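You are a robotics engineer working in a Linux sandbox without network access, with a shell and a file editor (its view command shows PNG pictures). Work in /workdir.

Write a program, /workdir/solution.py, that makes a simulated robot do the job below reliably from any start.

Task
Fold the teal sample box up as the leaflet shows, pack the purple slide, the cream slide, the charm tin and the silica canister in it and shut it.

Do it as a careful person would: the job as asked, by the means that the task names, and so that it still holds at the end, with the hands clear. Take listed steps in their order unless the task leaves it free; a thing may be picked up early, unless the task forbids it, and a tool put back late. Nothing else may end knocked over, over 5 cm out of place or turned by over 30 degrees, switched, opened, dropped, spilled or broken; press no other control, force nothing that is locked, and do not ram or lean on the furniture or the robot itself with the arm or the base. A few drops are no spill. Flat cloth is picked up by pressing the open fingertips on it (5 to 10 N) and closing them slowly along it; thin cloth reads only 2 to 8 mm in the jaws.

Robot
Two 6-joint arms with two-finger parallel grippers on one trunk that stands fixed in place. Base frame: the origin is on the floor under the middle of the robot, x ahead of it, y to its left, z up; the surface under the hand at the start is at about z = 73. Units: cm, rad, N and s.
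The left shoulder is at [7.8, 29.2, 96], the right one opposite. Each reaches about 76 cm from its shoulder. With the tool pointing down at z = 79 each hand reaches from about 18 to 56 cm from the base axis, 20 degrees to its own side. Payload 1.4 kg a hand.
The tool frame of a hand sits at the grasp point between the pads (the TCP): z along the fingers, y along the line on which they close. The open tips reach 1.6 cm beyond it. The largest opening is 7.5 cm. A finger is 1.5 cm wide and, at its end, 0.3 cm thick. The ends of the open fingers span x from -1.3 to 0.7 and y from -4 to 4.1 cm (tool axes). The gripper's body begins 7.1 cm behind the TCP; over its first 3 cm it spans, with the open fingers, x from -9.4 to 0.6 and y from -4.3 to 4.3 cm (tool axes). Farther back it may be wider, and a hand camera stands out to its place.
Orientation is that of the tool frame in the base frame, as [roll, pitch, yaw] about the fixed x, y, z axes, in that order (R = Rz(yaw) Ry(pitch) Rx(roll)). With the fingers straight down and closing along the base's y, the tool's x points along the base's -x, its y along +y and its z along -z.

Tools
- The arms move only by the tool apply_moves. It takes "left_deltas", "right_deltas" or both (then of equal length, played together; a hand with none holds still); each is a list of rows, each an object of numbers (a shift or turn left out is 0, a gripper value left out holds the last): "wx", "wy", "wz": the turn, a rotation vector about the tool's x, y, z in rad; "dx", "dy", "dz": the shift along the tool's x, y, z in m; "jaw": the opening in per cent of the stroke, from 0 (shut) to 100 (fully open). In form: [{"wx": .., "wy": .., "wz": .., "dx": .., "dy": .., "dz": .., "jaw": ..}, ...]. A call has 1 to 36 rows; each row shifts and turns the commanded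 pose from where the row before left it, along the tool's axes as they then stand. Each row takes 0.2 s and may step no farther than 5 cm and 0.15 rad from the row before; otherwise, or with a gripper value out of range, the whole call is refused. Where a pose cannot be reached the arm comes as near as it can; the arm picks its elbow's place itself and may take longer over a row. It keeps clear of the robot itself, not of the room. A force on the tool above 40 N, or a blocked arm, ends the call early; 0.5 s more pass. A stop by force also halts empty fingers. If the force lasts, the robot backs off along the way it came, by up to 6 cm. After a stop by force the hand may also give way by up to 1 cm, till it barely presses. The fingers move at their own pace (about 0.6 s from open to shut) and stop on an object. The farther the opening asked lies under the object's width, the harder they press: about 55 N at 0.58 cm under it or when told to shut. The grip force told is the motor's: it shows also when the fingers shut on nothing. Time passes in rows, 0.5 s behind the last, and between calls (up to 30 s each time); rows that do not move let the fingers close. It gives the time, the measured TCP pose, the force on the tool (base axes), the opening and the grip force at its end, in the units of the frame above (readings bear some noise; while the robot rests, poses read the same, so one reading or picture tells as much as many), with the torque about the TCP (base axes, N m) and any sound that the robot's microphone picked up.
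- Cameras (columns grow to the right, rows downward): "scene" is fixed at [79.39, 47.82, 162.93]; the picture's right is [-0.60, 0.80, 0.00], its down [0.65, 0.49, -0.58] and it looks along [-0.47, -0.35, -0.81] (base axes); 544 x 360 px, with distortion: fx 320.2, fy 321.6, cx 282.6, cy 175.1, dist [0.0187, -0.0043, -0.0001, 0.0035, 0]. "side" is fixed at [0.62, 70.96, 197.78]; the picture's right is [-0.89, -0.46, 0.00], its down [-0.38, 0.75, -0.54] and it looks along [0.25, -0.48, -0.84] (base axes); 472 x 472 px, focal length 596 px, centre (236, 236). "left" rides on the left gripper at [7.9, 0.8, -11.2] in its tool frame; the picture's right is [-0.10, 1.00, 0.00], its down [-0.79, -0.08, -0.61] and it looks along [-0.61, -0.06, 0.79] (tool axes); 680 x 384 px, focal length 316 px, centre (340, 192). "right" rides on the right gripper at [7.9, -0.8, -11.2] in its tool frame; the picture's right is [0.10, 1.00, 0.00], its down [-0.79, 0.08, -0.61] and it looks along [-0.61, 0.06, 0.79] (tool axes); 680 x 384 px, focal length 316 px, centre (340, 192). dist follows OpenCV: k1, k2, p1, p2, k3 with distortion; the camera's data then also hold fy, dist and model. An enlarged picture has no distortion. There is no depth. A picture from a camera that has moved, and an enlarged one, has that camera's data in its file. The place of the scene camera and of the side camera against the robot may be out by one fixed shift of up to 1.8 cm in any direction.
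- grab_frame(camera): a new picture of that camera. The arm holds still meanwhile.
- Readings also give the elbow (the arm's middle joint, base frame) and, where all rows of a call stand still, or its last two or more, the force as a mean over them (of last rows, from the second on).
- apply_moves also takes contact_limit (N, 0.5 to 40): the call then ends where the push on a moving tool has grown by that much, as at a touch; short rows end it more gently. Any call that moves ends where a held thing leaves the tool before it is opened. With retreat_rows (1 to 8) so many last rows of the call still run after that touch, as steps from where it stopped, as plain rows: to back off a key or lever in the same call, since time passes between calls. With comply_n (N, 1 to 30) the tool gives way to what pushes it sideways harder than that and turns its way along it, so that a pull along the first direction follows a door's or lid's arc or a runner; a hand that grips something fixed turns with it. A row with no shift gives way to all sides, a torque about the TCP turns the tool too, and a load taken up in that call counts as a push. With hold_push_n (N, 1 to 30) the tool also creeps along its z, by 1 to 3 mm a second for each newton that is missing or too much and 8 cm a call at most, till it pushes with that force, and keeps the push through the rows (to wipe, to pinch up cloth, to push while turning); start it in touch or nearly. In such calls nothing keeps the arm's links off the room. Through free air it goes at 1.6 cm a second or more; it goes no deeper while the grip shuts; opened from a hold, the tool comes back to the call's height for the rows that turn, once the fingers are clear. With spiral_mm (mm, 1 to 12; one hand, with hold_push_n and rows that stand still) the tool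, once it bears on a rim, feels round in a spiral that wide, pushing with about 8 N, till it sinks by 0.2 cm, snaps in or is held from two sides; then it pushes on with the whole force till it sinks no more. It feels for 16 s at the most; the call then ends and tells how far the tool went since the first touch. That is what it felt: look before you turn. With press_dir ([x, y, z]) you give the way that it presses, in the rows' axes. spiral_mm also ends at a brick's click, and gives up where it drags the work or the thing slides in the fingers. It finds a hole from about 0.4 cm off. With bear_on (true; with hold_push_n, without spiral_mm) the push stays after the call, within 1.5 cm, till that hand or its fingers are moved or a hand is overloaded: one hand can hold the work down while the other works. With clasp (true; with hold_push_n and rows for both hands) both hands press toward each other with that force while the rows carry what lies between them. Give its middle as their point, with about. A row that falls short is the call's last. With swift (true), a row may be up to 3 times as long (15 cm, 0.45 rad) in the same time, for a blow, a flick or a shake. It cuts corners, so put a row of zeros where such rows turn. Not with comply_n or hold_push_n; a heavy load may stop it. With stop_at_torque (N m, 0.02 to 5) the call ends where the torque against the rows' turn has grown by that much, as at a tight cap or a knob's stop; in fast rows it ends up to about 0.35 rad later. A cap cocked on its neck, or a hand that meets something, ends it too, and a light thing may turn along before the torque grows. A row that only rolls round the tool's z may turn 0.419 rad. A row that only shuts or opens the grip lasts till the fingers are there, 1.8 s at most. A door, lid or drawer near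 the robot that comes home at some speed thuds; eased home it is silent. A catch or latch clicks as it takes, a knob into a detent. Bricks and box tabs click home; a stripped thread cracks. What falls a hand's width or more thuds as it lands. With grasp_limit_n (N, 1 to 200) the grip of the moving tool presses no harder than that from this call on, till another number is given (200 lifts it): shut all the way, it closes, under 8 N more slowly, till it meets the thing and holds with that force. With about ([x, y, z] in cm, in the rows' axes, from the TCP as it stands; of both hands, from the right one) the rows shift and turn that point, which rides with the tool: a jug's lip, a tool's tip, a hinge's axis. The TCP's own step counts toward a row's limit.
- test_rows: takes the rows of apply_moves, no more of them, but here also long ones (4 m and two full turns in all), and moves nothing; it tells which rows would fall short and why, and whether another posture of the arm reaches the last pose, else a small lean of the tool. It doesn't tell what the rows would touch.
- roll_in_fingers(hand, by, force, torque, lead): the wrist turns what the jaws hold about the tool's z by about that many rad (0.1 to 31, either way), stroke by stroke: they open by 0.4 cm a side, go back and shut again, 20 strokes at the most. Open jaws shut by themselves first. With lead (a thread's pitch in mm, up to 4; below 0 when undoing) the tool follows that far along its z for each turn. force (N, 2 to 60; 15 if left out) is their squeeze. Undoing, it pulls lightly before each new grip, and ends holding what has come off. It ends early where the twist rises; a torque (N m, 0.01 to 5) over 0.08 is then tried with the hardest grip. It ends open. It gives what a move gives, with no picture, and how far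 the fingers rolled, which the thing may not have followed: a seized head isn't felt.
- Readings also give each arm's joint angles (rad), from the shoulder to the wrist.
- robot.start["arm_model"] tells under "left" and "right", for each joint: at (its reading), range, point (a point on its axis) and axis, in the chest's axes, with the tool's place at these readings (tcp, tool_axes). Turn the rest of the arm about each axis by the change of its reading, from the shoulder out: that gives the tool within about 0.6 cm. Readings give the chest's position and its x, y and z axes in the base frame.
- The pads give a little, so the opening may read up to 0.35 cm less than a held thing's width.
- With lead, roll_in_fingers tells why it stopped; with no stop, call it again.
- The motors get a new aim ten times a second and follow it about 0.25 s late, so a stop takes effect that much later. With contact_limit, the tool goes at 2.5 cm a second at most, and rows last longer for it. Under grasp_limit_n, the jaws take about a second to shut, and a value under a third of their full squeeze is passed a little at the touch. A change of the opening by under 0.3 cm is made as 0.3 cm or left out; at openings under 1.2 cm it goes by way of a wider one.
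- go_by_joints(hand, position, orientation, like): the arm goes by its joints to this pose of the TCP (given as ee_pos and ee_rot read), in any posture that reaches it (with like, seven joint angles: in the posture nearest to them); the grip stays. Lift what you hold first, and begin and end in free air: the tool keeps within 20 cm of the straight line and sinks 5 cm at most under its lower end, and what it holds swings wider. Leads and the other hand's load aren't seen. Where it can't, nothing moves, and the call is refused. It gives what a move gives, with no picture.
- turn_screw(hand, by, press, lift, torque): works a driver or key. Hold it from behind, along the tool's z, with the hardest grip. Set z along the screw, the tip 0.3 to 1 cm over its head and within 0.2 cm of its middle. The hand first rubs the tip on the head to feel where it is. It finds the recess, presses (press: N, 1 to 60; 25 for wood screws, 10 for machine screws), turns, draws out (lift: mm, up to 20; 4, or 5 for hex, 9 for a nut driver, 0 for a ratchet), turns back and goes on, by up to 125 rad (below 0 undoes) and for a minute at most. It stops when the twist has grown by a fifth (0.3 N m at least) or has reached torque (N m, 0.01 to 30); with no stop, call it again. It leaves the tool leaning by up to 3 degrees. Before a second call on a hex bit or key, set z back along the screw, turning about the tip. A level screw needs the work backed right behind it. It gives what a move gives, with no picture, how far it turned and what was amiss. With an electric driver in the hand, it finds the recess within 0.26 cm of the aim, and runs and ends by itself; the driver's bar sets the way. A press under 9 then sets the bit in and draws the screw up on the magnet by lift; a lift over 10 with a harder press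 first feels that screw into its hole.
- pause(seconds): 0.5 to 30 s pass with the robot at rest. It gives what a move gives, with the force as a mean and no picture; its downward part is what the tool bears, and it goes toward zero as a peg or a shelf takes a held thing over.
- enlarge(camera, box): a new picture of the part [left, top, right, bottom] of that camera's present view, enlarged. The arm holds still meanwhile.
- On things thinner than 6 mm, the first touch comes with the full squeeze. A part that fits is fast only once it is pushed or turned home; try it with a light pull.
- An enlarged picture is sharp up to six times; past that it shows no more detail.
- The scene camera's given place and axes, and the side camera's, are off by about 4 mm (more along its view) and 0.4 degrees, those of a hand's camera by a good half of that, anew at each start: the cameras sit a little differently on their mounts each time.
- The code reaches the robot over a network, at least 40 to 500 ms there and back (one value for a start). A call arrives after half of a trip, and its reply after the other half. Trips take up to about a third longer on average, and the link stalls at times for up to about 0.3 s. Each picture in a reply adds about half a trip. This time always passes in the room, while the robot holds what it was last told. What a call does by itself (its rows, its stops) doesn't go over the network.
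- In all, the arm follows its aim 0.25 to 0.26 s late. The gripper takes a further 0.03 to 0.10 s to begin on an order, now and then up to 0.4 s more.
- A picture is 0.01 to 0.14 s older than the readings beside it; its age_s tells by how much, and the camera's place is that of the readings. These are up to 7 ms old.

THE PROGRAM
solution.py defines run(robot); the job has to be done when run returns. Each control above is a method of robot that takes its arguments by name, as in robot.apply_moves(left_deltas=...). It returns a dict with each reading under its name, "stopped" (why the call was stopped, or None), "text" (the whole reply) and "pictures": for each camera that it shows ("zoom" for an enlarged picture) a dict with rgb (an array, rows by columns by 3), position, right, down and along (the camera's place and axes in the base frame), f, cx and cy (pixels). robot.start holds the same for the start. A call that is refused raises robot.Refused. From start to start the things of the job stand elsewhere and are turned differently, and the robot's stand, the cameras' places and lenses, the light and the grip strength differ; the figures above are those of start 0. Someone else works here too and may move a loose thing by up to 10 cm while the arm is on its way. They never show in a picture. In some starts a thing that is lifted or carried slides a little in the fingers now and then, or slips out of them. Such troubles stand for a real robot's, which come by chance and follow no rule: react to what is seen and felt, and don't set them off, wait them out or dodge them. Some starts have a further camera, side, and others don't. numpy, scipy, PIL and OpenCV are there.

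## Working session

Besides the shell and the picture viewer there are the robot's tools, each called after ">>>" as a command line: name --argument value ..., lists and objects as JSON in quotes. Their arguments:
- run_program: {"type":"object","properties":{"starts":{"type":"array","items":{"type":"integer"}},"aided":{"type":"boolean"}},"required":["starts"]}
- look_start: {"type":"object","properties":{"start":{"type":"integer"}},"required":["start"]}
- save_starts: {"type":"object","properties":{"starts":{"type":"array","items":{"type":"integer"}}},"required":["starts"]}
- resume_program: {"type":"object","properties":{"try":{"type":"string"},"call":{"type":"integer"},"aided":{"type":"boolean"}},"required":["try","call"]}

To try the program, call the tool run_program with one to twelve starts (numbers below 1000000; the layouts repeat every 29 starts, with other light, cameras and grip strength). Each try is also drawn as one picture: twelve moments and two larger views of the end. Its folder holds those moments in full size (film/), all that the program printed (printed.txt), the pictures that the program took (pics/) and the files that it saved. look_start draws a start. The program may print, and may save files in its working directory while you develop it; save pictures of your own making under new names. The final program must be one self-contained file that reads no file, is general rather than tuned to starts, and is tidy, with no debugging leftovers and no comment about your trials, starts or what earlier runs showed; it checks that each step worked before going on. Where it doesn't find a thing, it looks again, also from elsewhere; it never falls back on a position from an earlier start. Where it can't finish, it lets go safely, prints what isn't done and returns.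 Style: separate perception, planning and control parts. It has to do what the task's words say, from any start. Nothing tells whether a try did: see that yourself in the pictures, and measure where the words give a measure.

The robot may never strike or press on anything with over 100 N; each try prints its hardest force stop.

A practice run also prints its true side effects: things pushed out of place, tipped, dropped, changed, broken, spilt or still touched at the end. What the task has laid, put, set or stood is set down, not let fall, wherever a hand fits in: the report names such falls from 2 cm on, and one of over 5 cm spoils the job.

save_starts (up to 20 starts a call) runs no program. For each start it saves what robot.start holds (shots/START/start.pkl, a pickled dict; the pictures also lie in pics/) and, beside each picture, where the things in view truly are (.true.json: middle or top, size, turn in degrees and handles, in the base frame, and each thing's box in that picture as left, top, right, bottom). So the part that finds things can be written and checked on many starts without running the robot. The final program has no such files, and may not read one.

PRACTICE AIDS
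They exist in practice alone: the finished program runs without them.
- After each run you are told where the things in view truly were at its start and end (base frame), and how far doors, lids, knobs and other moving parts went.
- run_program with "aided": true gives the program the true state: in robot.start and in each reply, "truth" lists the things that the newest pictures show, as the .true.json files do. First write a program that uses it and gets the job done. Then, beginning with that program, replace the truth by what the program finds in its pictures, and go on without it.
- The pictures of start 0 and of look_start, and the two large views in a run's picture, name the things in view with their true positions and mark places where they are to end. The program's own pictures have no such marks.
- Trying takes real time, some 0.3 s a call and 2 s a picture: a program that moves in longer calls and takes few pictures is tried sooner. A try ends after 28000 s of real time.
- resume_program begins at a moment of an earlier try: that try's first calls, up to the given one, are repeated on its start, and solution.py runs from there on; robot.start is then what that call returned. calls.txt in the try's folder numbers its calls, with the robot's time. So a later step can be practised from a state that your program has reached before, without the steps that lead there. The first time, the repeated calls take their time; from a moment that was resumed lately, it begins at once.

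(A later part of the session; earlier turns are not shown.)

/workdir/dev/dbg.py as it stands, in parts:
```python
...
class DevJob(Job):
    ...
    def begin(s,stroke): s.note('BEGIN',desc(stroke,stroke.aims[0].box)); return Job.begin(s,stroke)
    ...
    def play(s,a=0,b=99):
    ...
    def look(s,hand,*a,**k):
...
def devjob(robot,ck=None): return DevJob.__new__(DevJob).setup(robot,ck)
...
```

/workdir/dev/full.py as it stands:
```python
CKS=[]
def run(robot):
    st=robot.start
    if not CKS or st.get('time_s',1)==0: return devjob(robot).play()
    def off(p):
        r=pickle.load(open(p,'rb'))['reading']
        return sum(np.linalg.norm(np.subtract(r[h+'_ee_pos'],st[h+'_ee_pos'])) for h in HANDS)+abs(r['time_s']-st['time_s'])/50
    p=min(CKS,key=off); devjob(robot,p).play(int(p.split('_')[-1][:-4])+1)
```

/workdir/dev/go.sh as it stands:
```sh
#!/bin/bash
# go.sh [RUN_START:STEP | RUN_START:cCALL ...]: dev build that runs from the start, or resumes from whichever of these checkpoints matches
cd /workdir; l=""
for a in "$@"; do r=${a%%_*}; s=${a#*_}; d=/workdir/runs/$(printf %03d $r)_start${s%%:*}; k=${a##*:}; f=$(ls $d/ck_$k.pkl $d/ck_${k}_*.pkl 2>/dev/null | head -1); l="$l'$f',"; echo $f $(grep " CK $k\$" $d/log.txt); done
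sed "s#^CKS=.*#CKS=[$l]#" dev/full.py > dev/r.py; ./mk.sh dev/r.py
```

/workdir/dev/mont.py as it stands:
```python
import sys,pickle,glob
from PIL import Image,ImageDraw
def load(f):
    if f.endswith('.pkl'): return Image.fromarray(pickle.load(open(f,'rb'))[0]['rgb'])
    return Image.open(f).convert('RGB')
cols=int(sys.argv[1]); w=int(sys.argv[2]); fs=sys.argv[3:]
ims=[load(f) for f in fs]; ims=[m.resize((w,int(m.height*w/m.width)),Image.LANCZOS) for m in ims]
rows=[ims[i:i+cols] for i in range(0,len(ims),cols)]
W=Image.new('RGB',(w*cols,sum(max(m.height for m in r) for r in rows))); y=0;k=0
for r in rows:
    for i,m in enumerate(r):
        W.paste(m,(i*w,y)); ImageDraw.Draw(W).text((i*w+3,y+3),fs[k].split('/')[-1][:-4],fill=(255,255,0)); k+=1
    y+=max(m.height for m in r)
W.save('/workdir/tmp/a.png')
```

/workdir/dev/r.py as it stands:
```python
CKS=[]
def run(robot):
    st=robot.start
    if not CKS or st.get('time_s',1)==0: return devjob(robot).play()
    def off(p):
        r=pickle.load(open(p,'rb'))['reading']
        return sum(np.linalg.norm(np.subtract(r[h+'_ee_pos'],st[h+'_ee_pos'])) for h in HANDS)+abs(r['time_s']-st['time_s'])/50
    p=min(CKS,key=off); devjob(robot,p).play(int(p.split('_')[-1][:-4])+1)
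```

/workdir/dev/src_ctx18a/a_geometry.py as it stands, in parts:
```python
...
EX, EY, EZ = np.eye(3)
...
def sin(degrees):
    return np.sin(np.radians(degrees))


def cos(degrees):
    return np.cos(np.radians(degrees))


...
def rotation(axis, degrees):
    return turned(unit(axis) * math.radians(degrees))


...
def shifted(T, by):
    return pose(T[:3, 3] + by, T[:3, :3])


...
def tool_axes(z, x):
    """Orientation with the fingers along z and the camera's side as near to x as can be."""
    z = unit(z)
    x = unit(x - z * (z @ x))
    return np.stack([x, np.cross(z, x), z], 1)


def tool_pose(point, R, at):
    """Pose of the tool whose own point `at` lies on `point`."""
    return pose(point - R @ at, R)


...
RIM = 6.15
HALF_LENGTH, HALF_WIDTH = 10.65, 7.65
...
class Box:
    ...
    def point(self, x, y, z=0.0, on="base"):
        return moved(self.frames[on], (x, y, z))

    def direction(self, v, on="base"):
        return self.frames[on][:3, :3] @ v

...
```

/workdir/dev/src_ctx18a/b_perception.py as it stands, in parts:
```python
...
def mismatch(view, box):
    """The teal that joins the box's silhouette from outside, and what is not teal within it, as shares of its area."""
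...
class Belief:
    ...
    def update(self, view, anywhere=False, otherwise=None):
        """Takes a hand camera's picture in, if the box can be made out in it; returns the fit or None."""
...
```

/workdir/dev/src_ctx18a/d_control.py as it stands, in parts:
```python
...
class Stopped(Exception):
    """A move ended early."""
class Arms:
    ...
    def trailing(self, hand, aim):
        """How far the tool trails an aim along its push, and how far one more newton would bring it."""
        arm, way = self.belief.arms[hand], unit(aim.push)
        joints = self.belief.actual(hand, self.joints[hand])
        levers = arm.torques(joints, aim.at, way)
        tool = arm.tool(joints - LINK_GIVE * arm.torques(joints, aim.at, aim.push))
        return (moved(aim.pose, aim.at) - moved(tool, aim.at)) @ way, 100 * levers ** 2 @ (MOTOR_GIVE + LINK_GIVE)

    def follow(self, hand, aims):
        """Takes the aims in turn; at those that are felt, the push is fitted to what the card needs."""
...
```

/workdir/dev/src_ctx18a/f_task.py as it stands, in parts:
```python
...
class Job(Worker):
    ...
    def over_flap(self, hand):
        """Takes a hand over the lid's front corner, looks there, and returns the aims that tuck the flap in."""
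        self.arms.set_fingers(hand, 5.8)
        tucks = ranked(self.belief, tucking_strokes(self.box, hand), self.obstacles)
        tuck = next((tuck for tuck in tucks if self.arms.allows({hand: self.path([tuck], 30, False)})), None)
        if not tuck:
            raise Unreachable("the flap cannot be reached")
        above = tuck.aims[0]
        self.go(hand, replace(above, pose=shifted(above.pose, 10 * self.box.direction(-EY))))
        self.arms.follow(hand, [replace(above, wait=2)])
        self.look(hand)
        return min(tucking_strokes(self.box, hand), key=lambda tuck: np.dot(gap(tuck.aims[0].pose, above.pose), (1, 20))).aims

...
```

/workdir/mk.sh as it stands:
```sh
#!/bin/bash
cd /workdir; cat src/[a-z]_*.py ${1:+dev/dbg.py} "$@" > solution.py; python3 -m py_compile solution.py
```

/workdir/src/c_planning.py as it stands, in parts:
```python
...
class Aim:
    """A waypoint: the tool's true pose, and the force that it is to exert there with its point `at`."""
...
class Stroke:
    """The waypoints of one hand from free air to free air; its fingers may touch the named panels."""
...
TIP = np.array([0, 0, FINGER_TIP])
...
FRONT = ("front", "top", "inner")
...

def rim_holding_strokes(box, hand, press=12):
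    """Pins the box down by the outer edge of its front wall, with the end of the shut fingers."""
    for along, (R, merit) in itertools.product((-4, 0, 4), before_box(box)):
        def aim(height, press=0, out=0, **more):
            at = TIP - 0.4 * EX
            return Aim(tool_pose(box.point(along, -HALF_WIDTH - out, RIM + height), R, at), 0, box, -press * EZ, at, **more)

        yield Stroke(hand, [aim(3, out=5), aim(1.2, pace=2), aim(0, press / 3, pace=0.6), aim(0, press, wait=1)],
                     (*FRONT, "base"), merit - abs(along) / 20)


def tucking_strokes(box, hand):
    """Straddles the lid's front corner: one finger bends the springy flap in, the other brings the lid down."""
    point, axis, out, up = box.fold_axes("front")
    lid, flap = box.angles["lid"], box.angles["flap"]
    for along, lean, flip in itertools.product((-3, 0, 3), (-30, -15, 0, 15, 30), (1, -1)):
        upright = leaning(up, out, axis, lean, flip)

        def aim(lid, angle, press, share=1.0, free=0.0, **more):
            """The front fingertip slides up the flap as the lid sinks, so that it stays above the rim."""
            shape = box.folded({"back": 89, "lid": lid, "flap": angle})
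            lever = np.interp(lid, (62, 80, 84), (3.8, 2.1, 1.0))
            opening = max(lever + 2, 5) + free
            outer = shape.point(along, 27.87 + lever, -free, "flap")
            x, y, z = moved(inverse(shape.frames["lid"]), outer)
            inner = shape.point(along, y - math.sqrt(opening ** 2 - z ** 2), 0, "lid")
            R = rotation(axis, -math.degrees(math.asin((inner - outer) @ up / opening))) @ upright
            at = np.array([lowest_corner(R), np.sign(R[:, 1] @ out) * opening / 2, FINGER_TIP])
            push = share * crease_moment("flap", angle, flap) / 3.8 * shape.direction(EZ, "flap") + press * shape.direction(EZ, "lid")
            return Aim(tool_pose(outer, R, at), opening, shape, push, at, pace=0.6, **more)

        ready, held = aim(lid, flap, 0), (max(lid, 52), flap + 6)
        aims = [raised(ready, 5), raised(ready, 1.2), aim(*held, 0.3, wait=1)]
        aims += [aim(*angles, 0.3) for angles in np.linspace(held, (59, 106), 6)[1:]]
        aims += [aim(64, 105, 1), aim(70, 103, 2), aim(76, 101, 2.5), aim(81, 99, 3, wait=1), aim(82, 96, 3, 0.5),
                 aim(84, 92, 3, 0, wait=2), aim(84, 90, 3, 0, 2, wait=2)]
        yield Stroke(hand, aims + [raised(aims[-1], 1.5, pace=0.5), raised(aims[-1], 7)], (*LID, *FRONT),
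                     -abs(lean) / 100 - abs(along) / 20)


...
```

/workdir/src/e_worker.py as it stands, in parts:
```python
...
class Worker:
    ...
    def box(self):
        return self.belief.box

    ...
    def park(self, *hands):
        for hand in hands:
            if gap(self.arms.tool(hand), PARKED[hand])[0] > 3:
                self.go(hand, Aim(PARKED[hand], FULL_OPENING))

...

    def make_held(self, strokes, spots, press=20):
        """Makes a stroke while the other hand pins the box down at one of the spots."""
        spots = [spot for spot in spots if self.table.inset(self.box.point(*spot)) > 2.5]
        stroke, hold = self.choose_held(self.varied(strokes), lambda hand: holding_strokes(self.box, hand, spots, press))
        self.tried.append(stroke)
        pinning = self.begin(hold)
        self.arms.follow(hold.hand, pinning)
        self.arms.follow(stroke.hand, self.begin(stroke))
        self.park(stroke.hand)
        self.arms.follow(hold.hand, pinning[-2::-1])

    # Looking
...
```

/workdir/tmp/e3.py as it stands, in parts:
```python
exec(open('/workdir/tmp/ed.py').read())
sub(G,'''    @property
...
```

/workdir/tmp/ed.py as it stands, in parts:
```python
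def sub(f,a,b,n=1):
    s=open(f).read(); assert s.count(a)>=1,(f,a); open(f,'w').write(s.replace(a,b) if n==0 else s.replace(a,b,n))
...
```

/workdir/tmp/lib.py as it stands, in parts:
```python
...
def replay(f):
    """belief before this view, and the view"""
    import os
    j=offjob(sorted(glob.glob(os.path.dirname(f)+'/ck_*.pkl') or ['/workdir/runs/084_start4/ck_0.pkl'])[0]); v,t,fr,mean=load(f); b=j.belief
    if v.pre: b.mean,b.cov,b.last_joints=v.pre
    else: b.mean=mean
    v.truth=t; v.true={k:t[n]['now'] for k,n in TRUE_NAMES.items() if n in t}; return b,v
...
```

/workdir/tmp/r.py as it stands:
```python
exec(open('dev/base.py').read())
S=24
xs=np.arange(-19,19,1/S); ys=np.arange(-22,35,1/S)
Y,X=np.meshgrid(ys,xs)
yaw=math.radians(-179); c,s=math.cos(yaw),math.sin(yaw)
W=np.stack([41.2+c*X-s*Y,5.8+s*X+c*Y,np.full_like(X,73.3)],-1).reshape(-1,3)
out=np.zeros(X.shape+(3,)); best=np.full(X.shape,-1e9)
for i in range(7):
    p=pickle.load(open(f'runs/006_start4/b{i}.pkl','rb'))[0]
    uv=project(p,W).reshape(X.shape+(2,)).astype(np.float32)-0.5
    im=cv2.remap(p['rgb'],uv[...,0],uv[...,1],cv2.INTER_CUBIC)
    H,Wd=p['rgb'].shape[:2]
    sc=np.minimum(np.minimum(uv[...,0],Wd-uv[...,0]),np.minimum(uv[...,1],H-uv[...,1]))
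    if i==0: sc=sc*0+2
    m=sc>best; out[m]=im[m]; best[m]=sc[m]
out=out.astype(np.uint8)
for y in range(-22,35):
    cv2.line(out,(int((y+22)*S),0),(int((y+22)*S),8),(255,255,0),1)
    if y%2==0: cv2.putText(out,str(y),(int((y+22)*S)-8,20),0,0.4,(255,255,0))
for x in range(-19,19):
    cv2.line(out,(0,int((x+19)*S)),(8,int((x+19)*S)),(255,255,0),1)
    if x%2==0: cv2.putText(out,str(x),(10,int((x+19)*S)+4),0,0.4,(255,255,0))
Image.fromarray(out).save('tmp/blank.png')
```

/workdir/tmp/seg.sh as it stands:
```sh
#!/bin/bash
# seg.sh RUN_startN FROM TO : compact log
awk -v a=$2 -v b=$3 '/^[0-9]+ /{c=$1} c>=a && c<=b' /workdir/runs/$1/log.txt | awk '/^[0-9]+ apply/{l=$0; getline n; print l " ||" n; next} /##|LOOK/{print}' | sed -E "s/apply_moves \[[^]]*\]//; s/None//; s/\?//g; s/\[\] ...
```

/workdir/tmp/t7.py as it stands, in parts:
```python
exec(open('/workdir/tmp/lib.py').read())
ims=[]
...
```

```bash
cd /workdir; for r in runs/136_start58[0125] runs/136_start592 runs/12[79]_start*; do n=$(grep -m1 "STEP shutting" $r/log.txt | cut -d' ' -f1); [ -z "$n" ] && continue; b=$(awk -v n=$n '$1>=n && /BEGIN/{print $1; exit}' $r/log.txt); echo $r $(W=250 tmp/seg.sh ${r#runs/} $((b+2)) $((b+7)) 's/ (s\+|s-|fe\+|fe-|be\+|be-|w\+|w-|front|top|inner)=[0-9]+//g' | grep -v BEGIN | sed -E 's/ w[0-9.]+//g; s/LOOK (left|right) \S+ \S+//; s/ gap//g' | sed -n '1,2p;5,6p' | cut -c1-78 | tr '\n' ';') | cut -c1-330; done; python3 dev/mont.py 2 680 runs/136_start584/v551_left.jpg runs/136_start584/v554_right.jpg runs/136_start584/v593_left.jpg runs/136_start584/v597_right.jpg
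```

```text
runs/136_start580 587 err[0.0 -0.4 -0.9] top83/87;588 [41.9 7.7 -179.0] || l 4.7 9d F[-0.8 0.9 14.6] | r 0.4 1d F[0.5 0.5 0.4];591 [41.9 7.7 -179.0] || l 4.7 9d F[-1.1 0.5 13.3] | r 0.6 1d F[-2.9 -3.4 2.4;592 [41.9 7.7 -179.0] || l 4.7 9d F[-1.2 0.5 13.5] | r 1.2 2d F[-2.4 -1.6 2.0;
runs/136_start581 572 err[-1.3 1.9 2.8] inner95/99;573 [43.3 5.5 178.0] || l 4.5 8d F[0.0 0.1 10.2] | r 0.4 1d F[1.4 0.1 0.7];576 [43.3 5.5 178.0] || l 4.5 8d F[0.6 0.0 10.5] | r 0.9 1d F[-1.8 -1.5 2.9];577 [43.3 5.5 178.0] || l 4.5 8d F[0.7 1.1 10.4] | r 1.4 2d F[-1.4 -1.1 3.2];
runs/136_start582 561 err[-0.9 -0.2 -0.8] be+96/87;562 [42.0 8.0 -180.0] || l 4.6 9d F[0.0 1.7 11.6] | r 0.3 0d F[-0.2 0.5 -0.6];565 [42.0 8.0 -180.0] || l 4.6 9d F[1.0 0.8 11.2] | r 0.9 1d F[0.1 -1.9 2.9];566 [42.0 8.0 -180.0] || l 4.6 9d F[0.8 1.0 11.3] | r 1.3 2d F[0.4 -0.9 2.7];
runs/136_start585 622 err[-1.1 0.0 0.1] top81/85;623 [41.9 7.4 179.0] || l 4.4 8d F[1.4 0.6 10.9] | r 0.6 0d F[-0.1 -0.2 0.3];626 [41.9 7.4 179.0] || l 4.4 8d F[-0.7 0.0 11.7] | r 0.8 1d F[1.7 -1.0 1.9];627 [41.9 7.4 179.0] || l 4.4 8d F[-0.4 0.1 9.8] | r 1.4 2d F[3.8 1.3 2.3];
runs/136_start592 600 err[0.3 0.4 0.4] top83/87 inner95/92;601 [42.8 7.6 179.0] || l 4.7 9d F[-0.3 1.4 14.7] | r 0.2 1d F[-0.9 -0.5 0.2];604 [42.8 7.6 179.0] || l 4.6 9d F[0.7 1.7 15.1] | r 0.8 1d F[1.8 -1.3 3.4];605 [42.8 7.6 179.0] || l 4.6 9d F[0.1 0.9 14.5] | r 0.9 2d F[-5.9 -3.5 3.7];
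runs/127_start409 615 err[0.6 -0.6 -0.9] ;616 [40.8 -6.9 0.0] || l 0.3 0d F[0.5 0.4 0.5] | r 4.5 8d F[0.4 -0.7 12.7];619 [40.8 -6.9 0.0] || l 0.8 1d F[-2.1 2.7 3.1] | r 4.5 8d F[0.6 -0.8 12.4];620 [40.8 -6.9 0.0] || l 0.9 1d F[-0.6 1.5 3.5] | r 4.5 8d F[0.0 -0.4 12.8];
runs/127_start414 583 err[0.5 -0.3 -0.5] top83/87 inner95/92 be+90/86;584 [42.2 7.7 -179.0] || l 4.7 9d F[-0.2 -0.2 12.5] | r 0.5 0d F[0.6 -0.5 0.6;587 [42.2 7.7 -179.0] || l 4.7 9d F[0.2 -1.1 11.8] | r 0.9 0d F[0.0 -1.5 3.5];588 [42.2 7.7 -179.0] || l 4.7 9d F[0.5 -0.9 12.9] | r 1.4 1d F[-2.8 -2.5 2.9;
runs/127_start417 618 err[-0.4 -0.2 -0.4] ;619 [46.3 8.2 -178.0] || l 5.2 10d F[-0.5 1.1 13.0] | r 0.5 1d F[-0.2 0.9 -1.;622 [46.3 8.2 -178.0] || l 5.2 10d F[0.0 0.2 12.9] | r 0.9 1d F[-7.0 -4.6 2.3;623 [46.3 8.2 -178.0] || l 5.2 10d F[-0.1 0.5 11.9] | r 1.4 2d F[-2.6 -2.0 2.;
runs/127_start424 558 err[-0.8 1.3 1.7] ;559 [43.3 -9.0 2.0] || l 0.1 0d F[0.1 -0.3 0.1] | r 4.4 8d F[0.4 -0.8 11.2];562 [43.3 -9.0 2.0] || l 0.9 1d F[-4.1 4.5 0.4] | r 4.4 8d F[0.9 -0.6 11.0];563 [43.3 -9.0 2.0] || l 1.5 2d F[-3.3 3.0 4.5] | r 4.4 8d F[1.0 0.5 10.5];
runs/127_start425 622 err[0.7 -0.7 -1.1] ;623 [46.8 8.4 180.0] || l 5.1 9d F[-0.2 2.4 12.9] | r 0.5 1d F[0.0 -0.6 0.1];626 [46.8 8.4 180.0] || l 5.1 9d F[0.1 0.2 12.3] | r 1.3 2d F[-3.7 -2.6 2.9];627 [46.8 8.4 180.0] || l 5.1 9d F[0.2 0.8 13.1] | r 1.7 2d F[-1.5 -1.6 2.8];
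runs/127_start428 615 err[0.2 0.3 0.2] be-94/83;616 [41.6 -6.3 -3.0] || l 0.4 0d F[0.4 0.1 -0.8] | r 4.5 9d F[1.0 -0.3 11.4];619 [41.6 -6.3 -3.0] || l 0.6 1d F[-3.1 3.5 3.3] | r 4.5 9d F[0.1 0.2 10.1];620 [41.6 -6.3 -3.0] || l 1.1 2d F[-1.1 2.3 3.0] | r 4.5 9d F[1.0 0.4 10.4];
runs/129_start416 711 err[-0.4 -1.3 -1.2] ;712 [39.3 8.4 175.0] || l 4.3 9d F[-0.7 0.9 15.0] | r 0.5 0d F[-0.1 -0.7 0.7];715 [39.3 8.4 175.0] t1 || l 4.3 9d F[-0.4 1.5 11.9] | r 0.5 1d F[-3.2 -3.9 1;716 [39.3 8.4 175.0] || l 4.3 9d F[-0.9 0.9 13.7] | r 1.5 2d F[-0.7 -1.1 3.7];
runs/129_start420 615 err[-0.1 -1.2 -1.8] be+96/87;616 [41.9 7.9 -179.0] || l 4.7 9d F[-2.4 0.4 14.3] | r 0.3 0d F[0.6 -0.6 -0.3;619 [41.9 7.9 -179.0] || l 4.7 9d F[-1.2 0.0 14.8] | r 1.2 1d F[-5.4 -4.2 2.5;620 [41.9 7.9 -179.0] || l 4.7 9d F[-0.9 0.8 13.0] | r 1.6 2d F[-2.8 -2.4 2.8;
runs/129_start429 663 err[0.1 -1.9 -4.0] top83/87;664 [39.7 9.2 -178.0] || l 4.6 9d F[-0.7 0.0 14.1] | r 0.2 1d F[0.1 -0.6 -0.1;667 [39.7 9.2 -178.0] || l 4.6 9d F[-1.0 0.5 11.6] | r 0.4 1d F[-4.6 -5.3 0.5;668 [39.7 9.2 -178.0] || l 4.6 9d F[-0.6 1.4 12.2] | r 1.2 2d F[-0.8 -1.1 2.9;
runs/129_start430 595 err[0.0 0.1 0.2] be+94/86 be-91/88;596 [43.1 7.0 -179.0] || l 4.9 9d F[-1.6 1.8 13.9] | r 0.2 0d F[-0.5 -0.2 -0.;599 [43.1 7.0 -179.0] || l 4.9 9d F[-0.6 0.3 13.8] | r 1.1 1d F[-1.0 -2.5 3.1;600 [43.1 7.0 -179.0] || l 4.9 9d F[-1.8 0.5 13.1] | r 1.4 2d F[-4.8 -2.6 4.7;
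runs/129_start434 605 err[0.7 -1.7 -2.1] ;606 [44.7 9.4 -178.0] || l 4.9 9d F[-0.5 2.0 15.5] | r 0.3 1d F[-0.7 0.5 0.1];609 [44.8 9.4 -178.0] || l 4.9 9d F[-0.3 1.0 14.4] | r 1.2 1d F[-4.0 -3.9 1.6;610 [44.8 9.4 -178.0] || l 4.9 9d F[-1.2 1.5 14.2] | r 1.7 2d F[0.6 -1.6 2.6];
```

View /workdir/tmp/a.png

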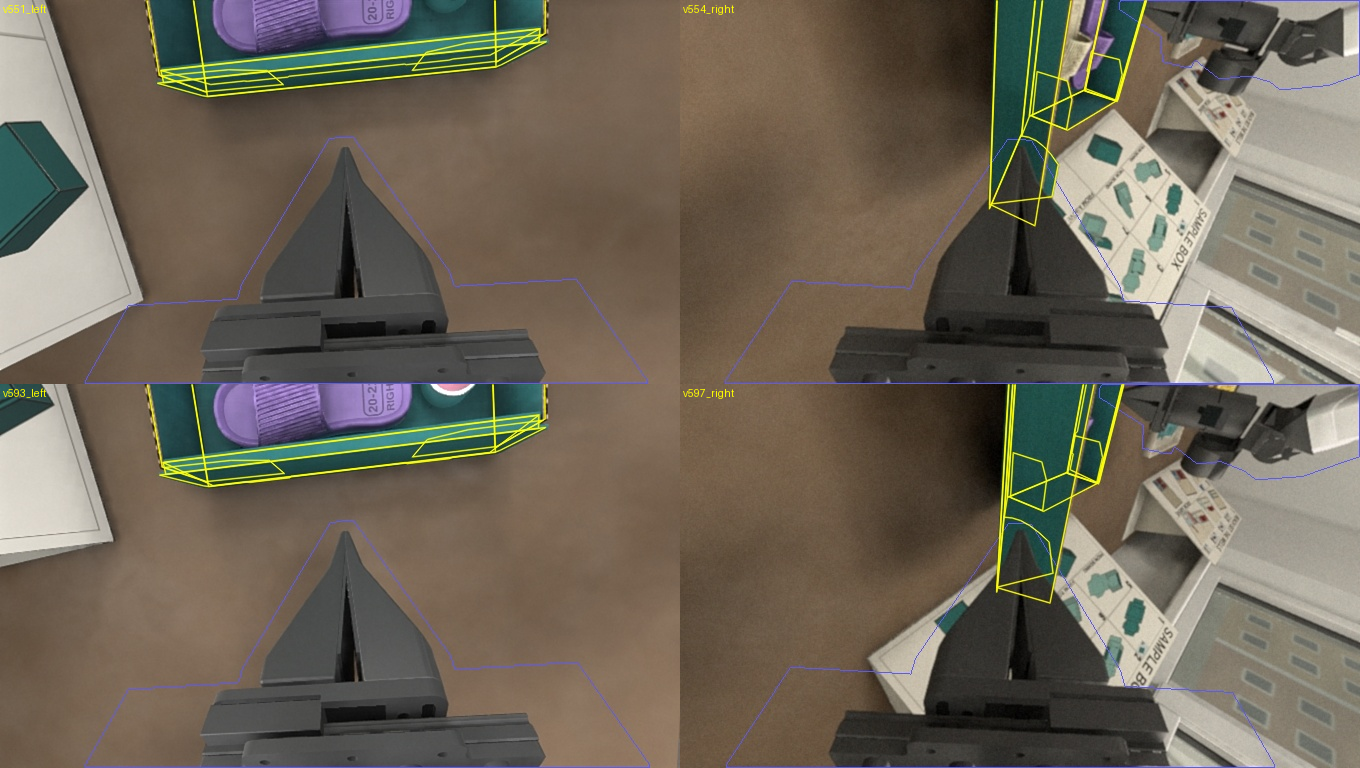

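```bash
cd /workdir; grep -n "before_box" src/*.py; grep -n "^HALF_LENGTH\|^HALF_WIDTH\|^RIM\|HALF_WIDTH =" src/a_geometry.py; sed -n '/^def mismatch/,/^$/p' src/b_perception.py; cat > tmp/q3.py <<'E'
exec(open('/workdir/tmp/lib.py').read())
import re
for f in sorted(glob.glob('/workdir/runs/1[123][0-9]_start*/log.txt')):
    L=open(f).read().split('\n'); state=0
    for l in L:
        if 'TRY the flap is not tucked' in l: state=1; k=0
        elif state and 'LOOK' in l:
            k+=1
            if k==3:
                state=0; n,_,h,share=l.split()[:4]
                try: b,v=replay(f.replace('log.txt',f'v{int(n):03d}_{h}.vw'))
                except Exception as e: continue
                fit=b.update(v,False,None)
                print(f[14:26],share,'' if fit else np.round(mismatch(v,b.box),2),end=' | ')
E
python3 tmp/q3.py
```

```text
src/c_planning.py:637:def before_box(box):
src/c_planning.py:646:    for along, (R, merit) in itertools.product((-4, 0, 4), before_box(box)):
134:RIM = 6.15
135:HALF_LENGTH, HALF_WIDTH = 10.65, 7.65
def mismatch(view, box):
    """The teal that joins the box's silhouette from outside, and what is not teal within it, as shares of its area."""
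    small = view.shrunk(2)
    drawn, teal = silhouette(small, box), (small.tint > 0.2) & (small.hidden == 0)
    within, beyond = (cv2.erode(mask, np.ones((7, 7))) > small.hidden for mask in (drawn, 1 - drawn))
    patches = cv2.connectedComponents(cv2.erode(teal.astype(np.uint8), np.ones((3, 3))))[1]
    joined = np.isin(patches, patches[within]) & (patches > 0)
    return np.array([(joined & beyond).sum(), (within & ~teal).sum()]) / (within.sum() + 500)

115_start16/ 0.96  | 115_start17/ 0.99  | 115_start18/ 0.93  | 115_start19/ 0.99  | 115_start20/ 0.99  | 116_start22/ 0.95  | 117_start21/ 0.95  | 117_start24/ 0.98  | 117_start25/ 0.83  | 117_start26/ 0.97  | 117_start28/ 0.94  | 118_start119 0.86  | 118_start120 0.88  | 118_start123 0.88  | 118_start127 0.95  | 118_start143 0.91  | 121_start127 0.95  | 124_start139 0.98  | 124_start152 0.88  | 124_start155 0.93  | 124_start177 0.90  | 124_start196 0.98  | 125_start210 0.92  | 126_start152 0.86  | 127_start409 0.86  | 127_start414 0.96  | 127_start417 0.99  | 127_start424 0.93  | 127_start425 0.95  | 127_start428 0.97  | 128_start428 0.94  | 129_start416 0.97  | 129_start420 0.96  | 129_start429 0.98  | 129_start430 0.96  | 129_start434 0.94  | 136_start580 0.89  | 136_start581 0.95  | 136_start582 0.98  | 136_start584 -1.00 [0.34 0.34] | 136_start584 -1.00 [0.45 0.3 ] | 136_start585 0.90  | 136_start592 0.96  | 
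```

```bash
cd /workdir; python3 - <<'E'
exec(open('tmp/ed.py').read())
s=open(C).read()
a=s.index('def before_box'); b=s.index('def tucking_strokes')
open(C,'w').write(s[:a]+'''def rim_holding_strokes(box, hand, press=12):
    """Pins the box down on the top of its front wall; the shut fingers lean outward, out of the lid's way."""
    for along, tilt, bearing in itertools.product((-4, 0, 4), (33, 38), (-30, -15, 0, 15, 30)):
        inward = rotation(EZ, bearing) @ box.direction(EY)
        R, at = tool_axes(inward * sin(tilt) - EZ * cos(tilt), inward), TIP - 0.55 * EX

        def aim(height, press=0, out=0, **more):
            return Aim(tool_pose(box.point(along, 0.4 - HALF_WIDTH - out, RIM + height), R, at), 0, box, -press * EZ, at, **more)

        yield Stroke(hand, [aim(3, out=5.5), aim(1.2, pace=2), aim(0, press / 3, pace=0.6), aim(0, press, wait=1)],
                     (*FRONT, "base"), -abs(along) / 20 - abs(bearing) / 100 - (tilt - 33) / 50)


'''+s[b:])
sub(W,'''        pinning = self.begin(hold)
        self.arms.follow(hold.hand, pinning)
        self.arms.follow(stroke.hand, self.begin(stroke))
        self.park(stroke.hand)
        self.arms.follow(hold.hand, pinning[-2::-1])
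''','''        leaving = self.pin(hold)
        self.arms.follow(stroke.hand, self.begin(stroke))
        self.park(stroke.hand)
        self.arms.follow(hold.hand, leaving)
''')
sub(W,'''    def make_held(self''','''    def pin(self, hold):
        """Makes a hold and returns the aims that leave it. Fingers that slip off a rim are set on further in."""
        for inward in (0, 0.7, 1.4):
            aims = [replace(aim, pose=shifted(aim.pose, inward * self.box.direction(EY))) for aim in self.begin(hold)]
            self.arms.follow(hold.hand, aims)
            if self.arms.trailing(hold.hand, aims[-1])[0] > -2:
                return aims[-2::-1]
            self.arms.follow(hold.hand, aims[-2::-1])
        raise Stopped("the fingers do not bear on the box")

    def make_held(self''')
sub(T,'''        pinning = self.begin(hold)
        self.arms.follow(tucker, pinning)
        pushing = self.begin(stroke)
        self.arms.follow(pusher, pushing)
        self.arms.follow(tucker, pinning[-2::-1])
''','''        leaving = self.pin(hold)
        pushing = self.begin(stroke)
        self.arms.follow(pusher, pushing)
        self.arms.follow(tucker, leaving)
''')
sub(T,'''        self.look(hand)
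        return min(tucking''','''        if not self.look(hand):
            raise Stopped("the lid has not come over")
        return min(tucking''')
E
sed -n '/^def holding_strokes/,/^def /p' src/c_planning.py; dev/go.sh 136_584:10 136_580:10 136_581:10
```

```text
def holding_strokes(box, hand, spots, press=20):
    """Pins the box down with both fingertips."""
    for (x, y), bearing, lean, flip in itertools.product(spots, range(0, 360, 30), (15, 30), (1, -1)):
        R = tool_axes(-EZ * cos(lean) - toward(bearing) * sin(lean), flip * toward(bearing))
        tip = np.array([lowest_corner(R), 0, FINGER_TIP])

        def aim(height, press=0, **more):
            return Aim(tool_pose(box.point(x, y, CARD + height), R, tip), 6, box, -press * EZ, tip, **more)

        yield Stroke(hand, [aim(8), aim(0.8, pace=2), aim(0, press / 3, pace=0.6), aim(0, press, wait=1)],
                     ("base", "front", "back", "lid"))


DRAG_SLACK = np.array([0.7, 0.5, 3])


def dragging_strokes(box, hand, spots, goal):
/workdir/runs/136_start584/ck_10.pkl 546 CK 10
/workdir/runs/136_start580/ck_10.pkl 582 CK 10
/workdir/runs/136_start581/ck_10.pkl 567 CK 10
```

>>> resume_program --try "136_start584" --call 546 --aided true

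```text
start 584: the program ran to its end; ended at 1754 s after 42 calls; force stops 0; side effects: none; picture: runs/137_start584/film.png
truly, at the start (base frame, cm): teal sample box middle [41.2, 5.8, 73.1], turned -179.0 degrees; purple slide middle [29.1, 44.7, 75.2], turned -108.0 degrees; teal sample box inside top [41.2, 5.6, 73.3], turned -179.0 degrees; cream slide middle [52.5, 45.4, 75.2], turned 34.0 degrees; charm tin middle [26.9, -25.5, 74.1], turned 13.0 degrees; silica canister middle [43.0, -36.8, 74.5], turned 57.0 degrees; teal sample box wall top middle [41.0, 19.7, 73.1], turned to -0.0 degrees (shut 90.0, open 0.0); teal sample box inner wall middle [41.0, 22.9, 73.1], turned to -0.0 degrees (shut 90.0, open 0.0); teal sample box front wall middle [41.1, 16.4, 73.1], turned to -0.0 degrees (shut 90.0, open 0.0); teal sample box right front ear middle [27.5, 15.8, 73.1], turned to -0.0 degrees (shut 90.0, open 0.0); teal sample box right lid wing middle [29.1, -15.5, 73.1], turned to 0.0 degrees (shut 90.0, open 0.0); teal sample box right back ear middle [27.8, -4.7, 73.1], turned to 0.0 degrees (shut 90.0, open 0.0); teal sample box right side middle [27.6, 5.6, 73.1], turned to 0.0 degrees (shut 90.0, open 0.0); teal sample box lid middle [41.5, -14.9, 73.1], turned to -0.0 degrees (shut 90.0, open 0.0); teal sample box back wall middle [41.4, -4.8, 73.1], turned to -0.0 degrees (shut 90.0, open 0.0); teal sample box left front ear middle [54.7, 16.2, 73.1], turned to -0.0 degrees (shut 90.0, open 0.0)
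truly, at the end (base frame, cm): teal sample box middle [42.9, 7.6, 73.1], turned 179.0 degrees; charm tin middle [35.7, 9.8, 74.4], turned 72.0 degrees; silica canister middle [35.4, 4.7, 74.8], turned 57.0 degrees; teal sample box right front ear middle [35.3, 15.1, 76.1], turned to 89.6 degrees (shut 90.0, open 0.0); teal sample box wall top middle [43.0, 15.0, 79.1], turned to 84.3 degrees (shut 90.0, open 0.0); teal sample box front wall middle [43.0, 15.3, 76.1], turned to 89.6 degrees (shut 90.0, open 0.0); teal sample box inner wall middle [43.0, 14.6, 76.2], turned to 95.0 degrees (shut 90.0, open 0.0); teal sample box lid flap middle [43.0, 14.1, 75.9], turned to 85.2 degrees (shut 90.0, open 0.0); teal sample box right side middle [32.2, 7.9, 76.1], turned to 89.7 degrees (shut 90.0, open 0.0); teal sample box right lid wing middle [32.9, 7.4, 76.5], turned to 94.7 degrees (shut 90.0, open 0.0); teal sample box left front ear middle [50.7, 14.8, 76.1], turned to 89.6 degrees (shut 90.0, open 0.0); teal sample box lid middle [42.9, 6.9, 78.7], turned to 94.6 degrees (shut 90.0, open 0.0); teal sample box right back ear middle [35.0, 0.5, 76.1], turned to 89.6 degrees (shut 90.0, open 0.0); teal sample box left lid wing middle [52.9, 7.0, 76.5], turned to 94.3 degrees (shut 90.0, open 0.0); teal sample box left side middle [53.5, 7.4, 76.1], turned to 89.9 degrees (shut 90.0, open 0.0); teal sample box back wall middle [42.7, -0.1, 76.1], turned to 88.0 degrees (shut 90.0, open 0.0)
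truly, parts that move: teal sample box wall top turns from 90 (shut) to 0 (open) degrees: -0 at the start, -0.1 to 96.7 on the way, 84.3 at the end; teal sample box inner wall turns from 90 (shut) to 0 (open) degrees: -0 at the start, -0 to 109.6 on the way, 95 at the end; teal sample box front wall turns from 90 (shut) to 0 (open) degrees: -0 at the start, -0.2 to 90.6 on the way, 89.6 at the end; teal sample box right front ear turns from 90 (shut) to 0 (open) degrees: -0 at the start, -13.7 to 172 on the way, 89.6 at the end; teal sample box right lid wing turns from 90 (shut) to 0 (open) degrees: 0 at the start, 0 to 172 on the way, 94.7 at the end; teal sample box right back ear turns from 90 (shut) to 0 (open) degrees: 0 at the start, -13.8 to 172 on the way, 89.6 at the end; teal sample box right side turns from 90 (shut) to 0 (open) degrees: 0 at the start, 0 to 138.5 on the way, 89.7 at the end; teal sample box lid turns from 90 (shut) to 0 (open) degrees: -0 at the start, -1 to 94.6 on the way, 94.6 at the end
11 c583 lid=88 lid=83
END [42.9 7.6 179.0] front=90 top=84 inner=95 back=88? lid=95 flap=85 s+=90 s-=90? fe+=90 fe-=90 be+=90 be-=90? w+=95 w-=94? purp[-2.0 -2.9 2.5] crea[-1.8 3.4 2.5] char[7.2 -2.1 1.4] sili[7.4 3.0 1.8]
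```

```bash
cd /workdir; cat > dev/g6.py <<'E'
_rim=rim_holding_strokes
def rim_holding_strokes(box,hand):
    for s in _rim(box,hand): yield replace(s,aims=[replace(a,pose=shifted(a.pose,-1.4*box.direction(EY))) for a in s.aims])
def run(robot):
    devjob(robot,'/workdir/runs/136_start584/ck_10.pkl').play(11)
E
./mk.sh dev/g6.py
```

```text
(no output)
```

>>> resume_program --try "136_start584" --call 546 --aided true

```text
start 584: the program ran to its end; ended at 1773 s after 50 calls; force stops 0; side effects: none; picture: runs/138_start584/film.png
truly, at the start (base frame, cm): teal sample box middle [41.2, 5.8, 73.1], turned -179.0 degrees; purple slide middle [29.1, 44.7, 75.2], turned -108.0 degrees; teal sample box inside top [41.2, 5.6, 73.3], turned -179.0 degrees; cream slide middle [52.5, 45.4, 75.2], turned 34.0 degrees; charm tin middle [26.9, -25.5, 74.1], turned 13.0 degrees; silica canister middle [43.0, -36.8, 74.5], turned 57.0 degrees; teal sample box wall top middle [41.0, 19.7, 73.1], turned to -0.0 degrees (shut 90.0, open 0.0); teal sample box inner wall middle [41.0, 22.9, 73.1], turned to -0.0 degrees (shut 90.0, open 0.0); teal sample box front wall middle [41.1, 16.4, 73.1], turned to -0.0 degrees (shut 90.0, open 0.0); teal sample box right front ear middle [27.5, 15.8, 73.1], turned to -0.0 degrees (shut 90.0, open 0.0); teal sample box right lid wing middle [29.1, -15.5, 73.1], turned to 0.0 degrees (shut 90.0, open 0.0); teal sample box right back ear middle [27.8, -4.7, 73.1], turned to 0.0 degrees (shut 90.0, open 0.0); teal sample box right side middle [27.6, 5.6, 73.1], turned to 0.0 degrees (shut 90.0, open 0.0); teal sample box lid middle [41.5, -14.9, 73.1], turned to -0.0 degrees (shut 90.0, open 0.0); teal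 sample box back wall middle [41.4, -4.8, 73.1], turned to -0.0 degrees (shut 90.0, open 0.0); teal sample box left front ear middle [54.7, 16.2, 73.1], turned to -0.0 degrees (shut 90.0, open 0.0)
truly, at the end (base frame, cm): teal sample box middle [42.8, 7.7, 73.1], turned 179.0 degrees; teal sample box wall top middle [43.0, 15.0, 79.1], turned to 84.8 degrees (shut 90.0, open 0.0); teal sample box front wall middle [43.0, 15.3, 76.1], turned to 89.6 degrees (shut 90.0, open 0.0); teal sample box inner wall middle [43.0, 14.7, 76.2], turned to 95.1 degrees (shut 90.0, open 0.0); teal sample box lid flap middle [43.0, 14.2, 75.9], turned to 84.6 degrees (shut 90.0, open 0.0); teal sample box right side middle [32.2, 7.9, 76.1], turned to 89.7 degrees (shut 90.0, open 0.0); teal sample box right lid wing middle [32.8, 7.4, 76.5], turned to 94.8 degrees (shut 90.0, open 0.0); teal sample box lid middle [42.8, 7.0, 78.7], turned to 94.6 degrees (shut 90.0, open 0.0); teal sample box right back ear middle [35.0, 0.5, 76.1], turned to 89.6 degrees (shut 90.0, open 0.0); teal sample box left lid wing middle [52.9, 7.0, 76.5], turned to 94.3 degrees (shut 90.0, open 0.0); teal sample box left side middle [53.5, 7.4, 76.1], turned to 89.9 degrees (shut 90.0, open 0.0); teal sample box back wall middle [42.7, -0.1, 76.1], turned to 88.0 degrees (shut 90.0, open 0.0)
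truly, parts that move: teal sample box wall top turns from 90 (shut) to 0 (open) degrees: -0 at the start, -0 to 84.8 on the way, 84.8 at the end; teal sample box inner wall turns from 90 (shut) to 0 (open) degrees: -0 at the start, -0 to 95.1 on the way, 95.1 at the end; teal sample box front wall turns from 90 (shut) to 0 (open) degrees: -0 at the start, -0 to 89.6 on the way, 89.6 at the end; teal sample box right front ear turns from 90 (shut) to 0 (open) degrees: -0 at the start, -0 to 89.6 on the way, 89.6 at the end; teal sample box right lid wing turns from 90 (shut) to 0 (open) degrees: 0 at the start, 0 to 95.3 on the way, 94.8 at the end; teal sample box right back ear turns from 90 (shut) to 0 (open) degrees: 0 at the start, 0 to 90.1 on the way, 89.6 at the end; teal sample box right side turns from 90 (shut) to 0 (open) degrees: 0 at the start, 0 to 89.7 on the way, 89.7 at the end; teal sample box lid turns from 90 (shut) to 0 (open) degrees: -0 at the start, -1 to 94.6 on the way, 94.6 at the end
11 c591 lid=87 lid=83
END [42.8 7.7 179.0] front=90 top=85 inner=95 back=88 lid=95 flap=85 s+=90 s-=90 fe+=90? fe-=90? be+=90 be-=90? w+=95 w-=94 purp[-2.2 -2.8 2.5] crea[-1.9 3.5 2.5] char[7.2 -2.1 1.4] sili[7.4 3.1 1.8]
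```

```bash
cd /workdir; W=210 tmp/seg.sh 138_start584 549 572 's/ (s\+|s-|fe\+|fe-|be\+|be-|w\+|w-|front|top|inner)=[0-9]+//g' | cut -c1-130
```

```text
549 BEGIN left m=0.00 p=[0.0 -9.1 7.8] z=[-0.00 0.54 -0.84] x=[0.00 0.84 0.54]
550 [42.9 7.6 179.0]  || l gap 0.4 1d F[0.1 0.2 0.5] w0.0 | r gap 0.4 1d F[-0.4 0.1 -0.4] w0.0
551 LOOK left 0.96 n114 err[-0.9 0.3 1.2] be+95/84
552 [42.9 7.6 179.0]  || l gap 0.3 1d F[0.1 0.3 0.7] w0.0 | r gap 0.4 1d F[-1.1 -0.9 0.4] w0.0
553 [42.9 7.6 179.0]  || l gap 0.4 1d F[3.9 0.9 -1.5] w0.0 | r gap 0.4 1d F[-0.4 0.3 -0.3] w0.0
553 BEGIN left m=0.00 p=[0.0 -9.1 7.8] z=[-0.00 0.54 -0.84] x=[0.00 0.84 0.54]
554 [42.9 7.6 179.0]  || l gap 0.2 1d F[-1.6 -1.0 0.2] w0.0 | r gap 0.4 1d F[-0.5 -0.1 -0.6] w0.0
555 LOOK left 0.95 n115 err[-0.9 0.3 1.2] be+95/84
556 [42.9 7.6 179.0]  || l gap 0.3 1d F[3.2 0.0 -0.9] w0.0 | r gap 0.4 1d F[0.7 0.3 -0.1] w0.0
557 [42.9 7.6 179.0]  || l gap 0.4 1d F[-0.1 -0.9 -0.3] w0.0 | r gap 0.4 1d F[-0.1 -1.1 0.0] w0.0
557 BEGIN left m=0.00 p=[0.0 -9.1 7.8] z=[-0.00 0.54 -0.84] x=[0.00 0.84 0.54]
558 [42.9 7.6 179.0]  || l gap 0.2 1d F[-1.7 -1.1 1.4] w0.0 | r gap 0.4 1d F[0.1 -0.0 0.6] w0.0
559 LOOK left 0.94 n115 err[-0.9 0.3 1.2] be+95/84
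560 [42.9 7.6 179.0]  || l gap 4.5 9d F[0.2 2.3 13.1] w0.0 | r gap 0.4 1d F[0.2 -0.4 0.1] w0.0
560 BEGIN right m=0.00 p=[0.0 26.4 5.4] z=[0.00 -0.78 -0.62] x=[1.00 0.00 0.00]
561 [42.9 7.6 179.0]  || l gap 4.5 9d F[0.7 1.7 12.9] w0.0 | r gap 0.3 1d F[-1.9 0.6 0.3] w0.0
562 LOOK right 0.96 n168 err[-0.9 0.3 1.2] be+95/84
563 [42.9 7.5 179.0]  || l gap 4.5 9d F[0.6 1.8 13.0] w0.0 | r gap 0.8 1d F[-2.3 -3.4 4.0] w0.0
564 [42.9 7.5 179.0]  || l gap 4.5 9d F[1.1 0.9 13.1] w0.0 | r gap 1.3 2d F[3.9 0.5 2.7] w0.0
565 [42.9 7.5 179.0]  || l gap 0.6 1d F[-3.2 -0.9 -0.7] w0.0 | r gap 1.2 2d F[0.4 -1.1 3.4] w0.0
566 [42.9 7.5 179.0]  || l gap 0.5 1d F[0.9 -0.0 -1.1] w5.76 | r gap 1.2 2d F[0.1 -1.1 3.2] w0.0
568 [42.9 7.6 179.0]  || l gap 0.3 1d F[2.4 -0.7 1.2] w5.76 | r gap 1.2 2d F[0.2 -0.9 2.9] w0.0
569 [42.9 7.6 179.0]  || l gap 0.2 0d F[-4.0 2.9 -1.4] w5.76 | r gap 1.2 2d F[-0.0 -0.8 3.2] w0.0
570 LOOK left 0.85 n76 err[-0.9 0.3 1.2] be+95/90
571 [42.9 7.6 179.0]  || l gap 0.2 1d F[-4.8 0.4 -0.6] w5.78 | r gap 1.2 1d F[-0.7 -1.1 1.5] w0.0
572 [42.9 7.6 179.0]  || l gap 0.2 1d F[-0.2 0.1 0.8] w5.76 | r gap 0.3 1d F[-2.1 -0.2 -0.2] w0.0
```

```bash
cd /workdir; dev/go.sh; cp -r src dev/src_ctx18b
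```

```text
(no output)
```

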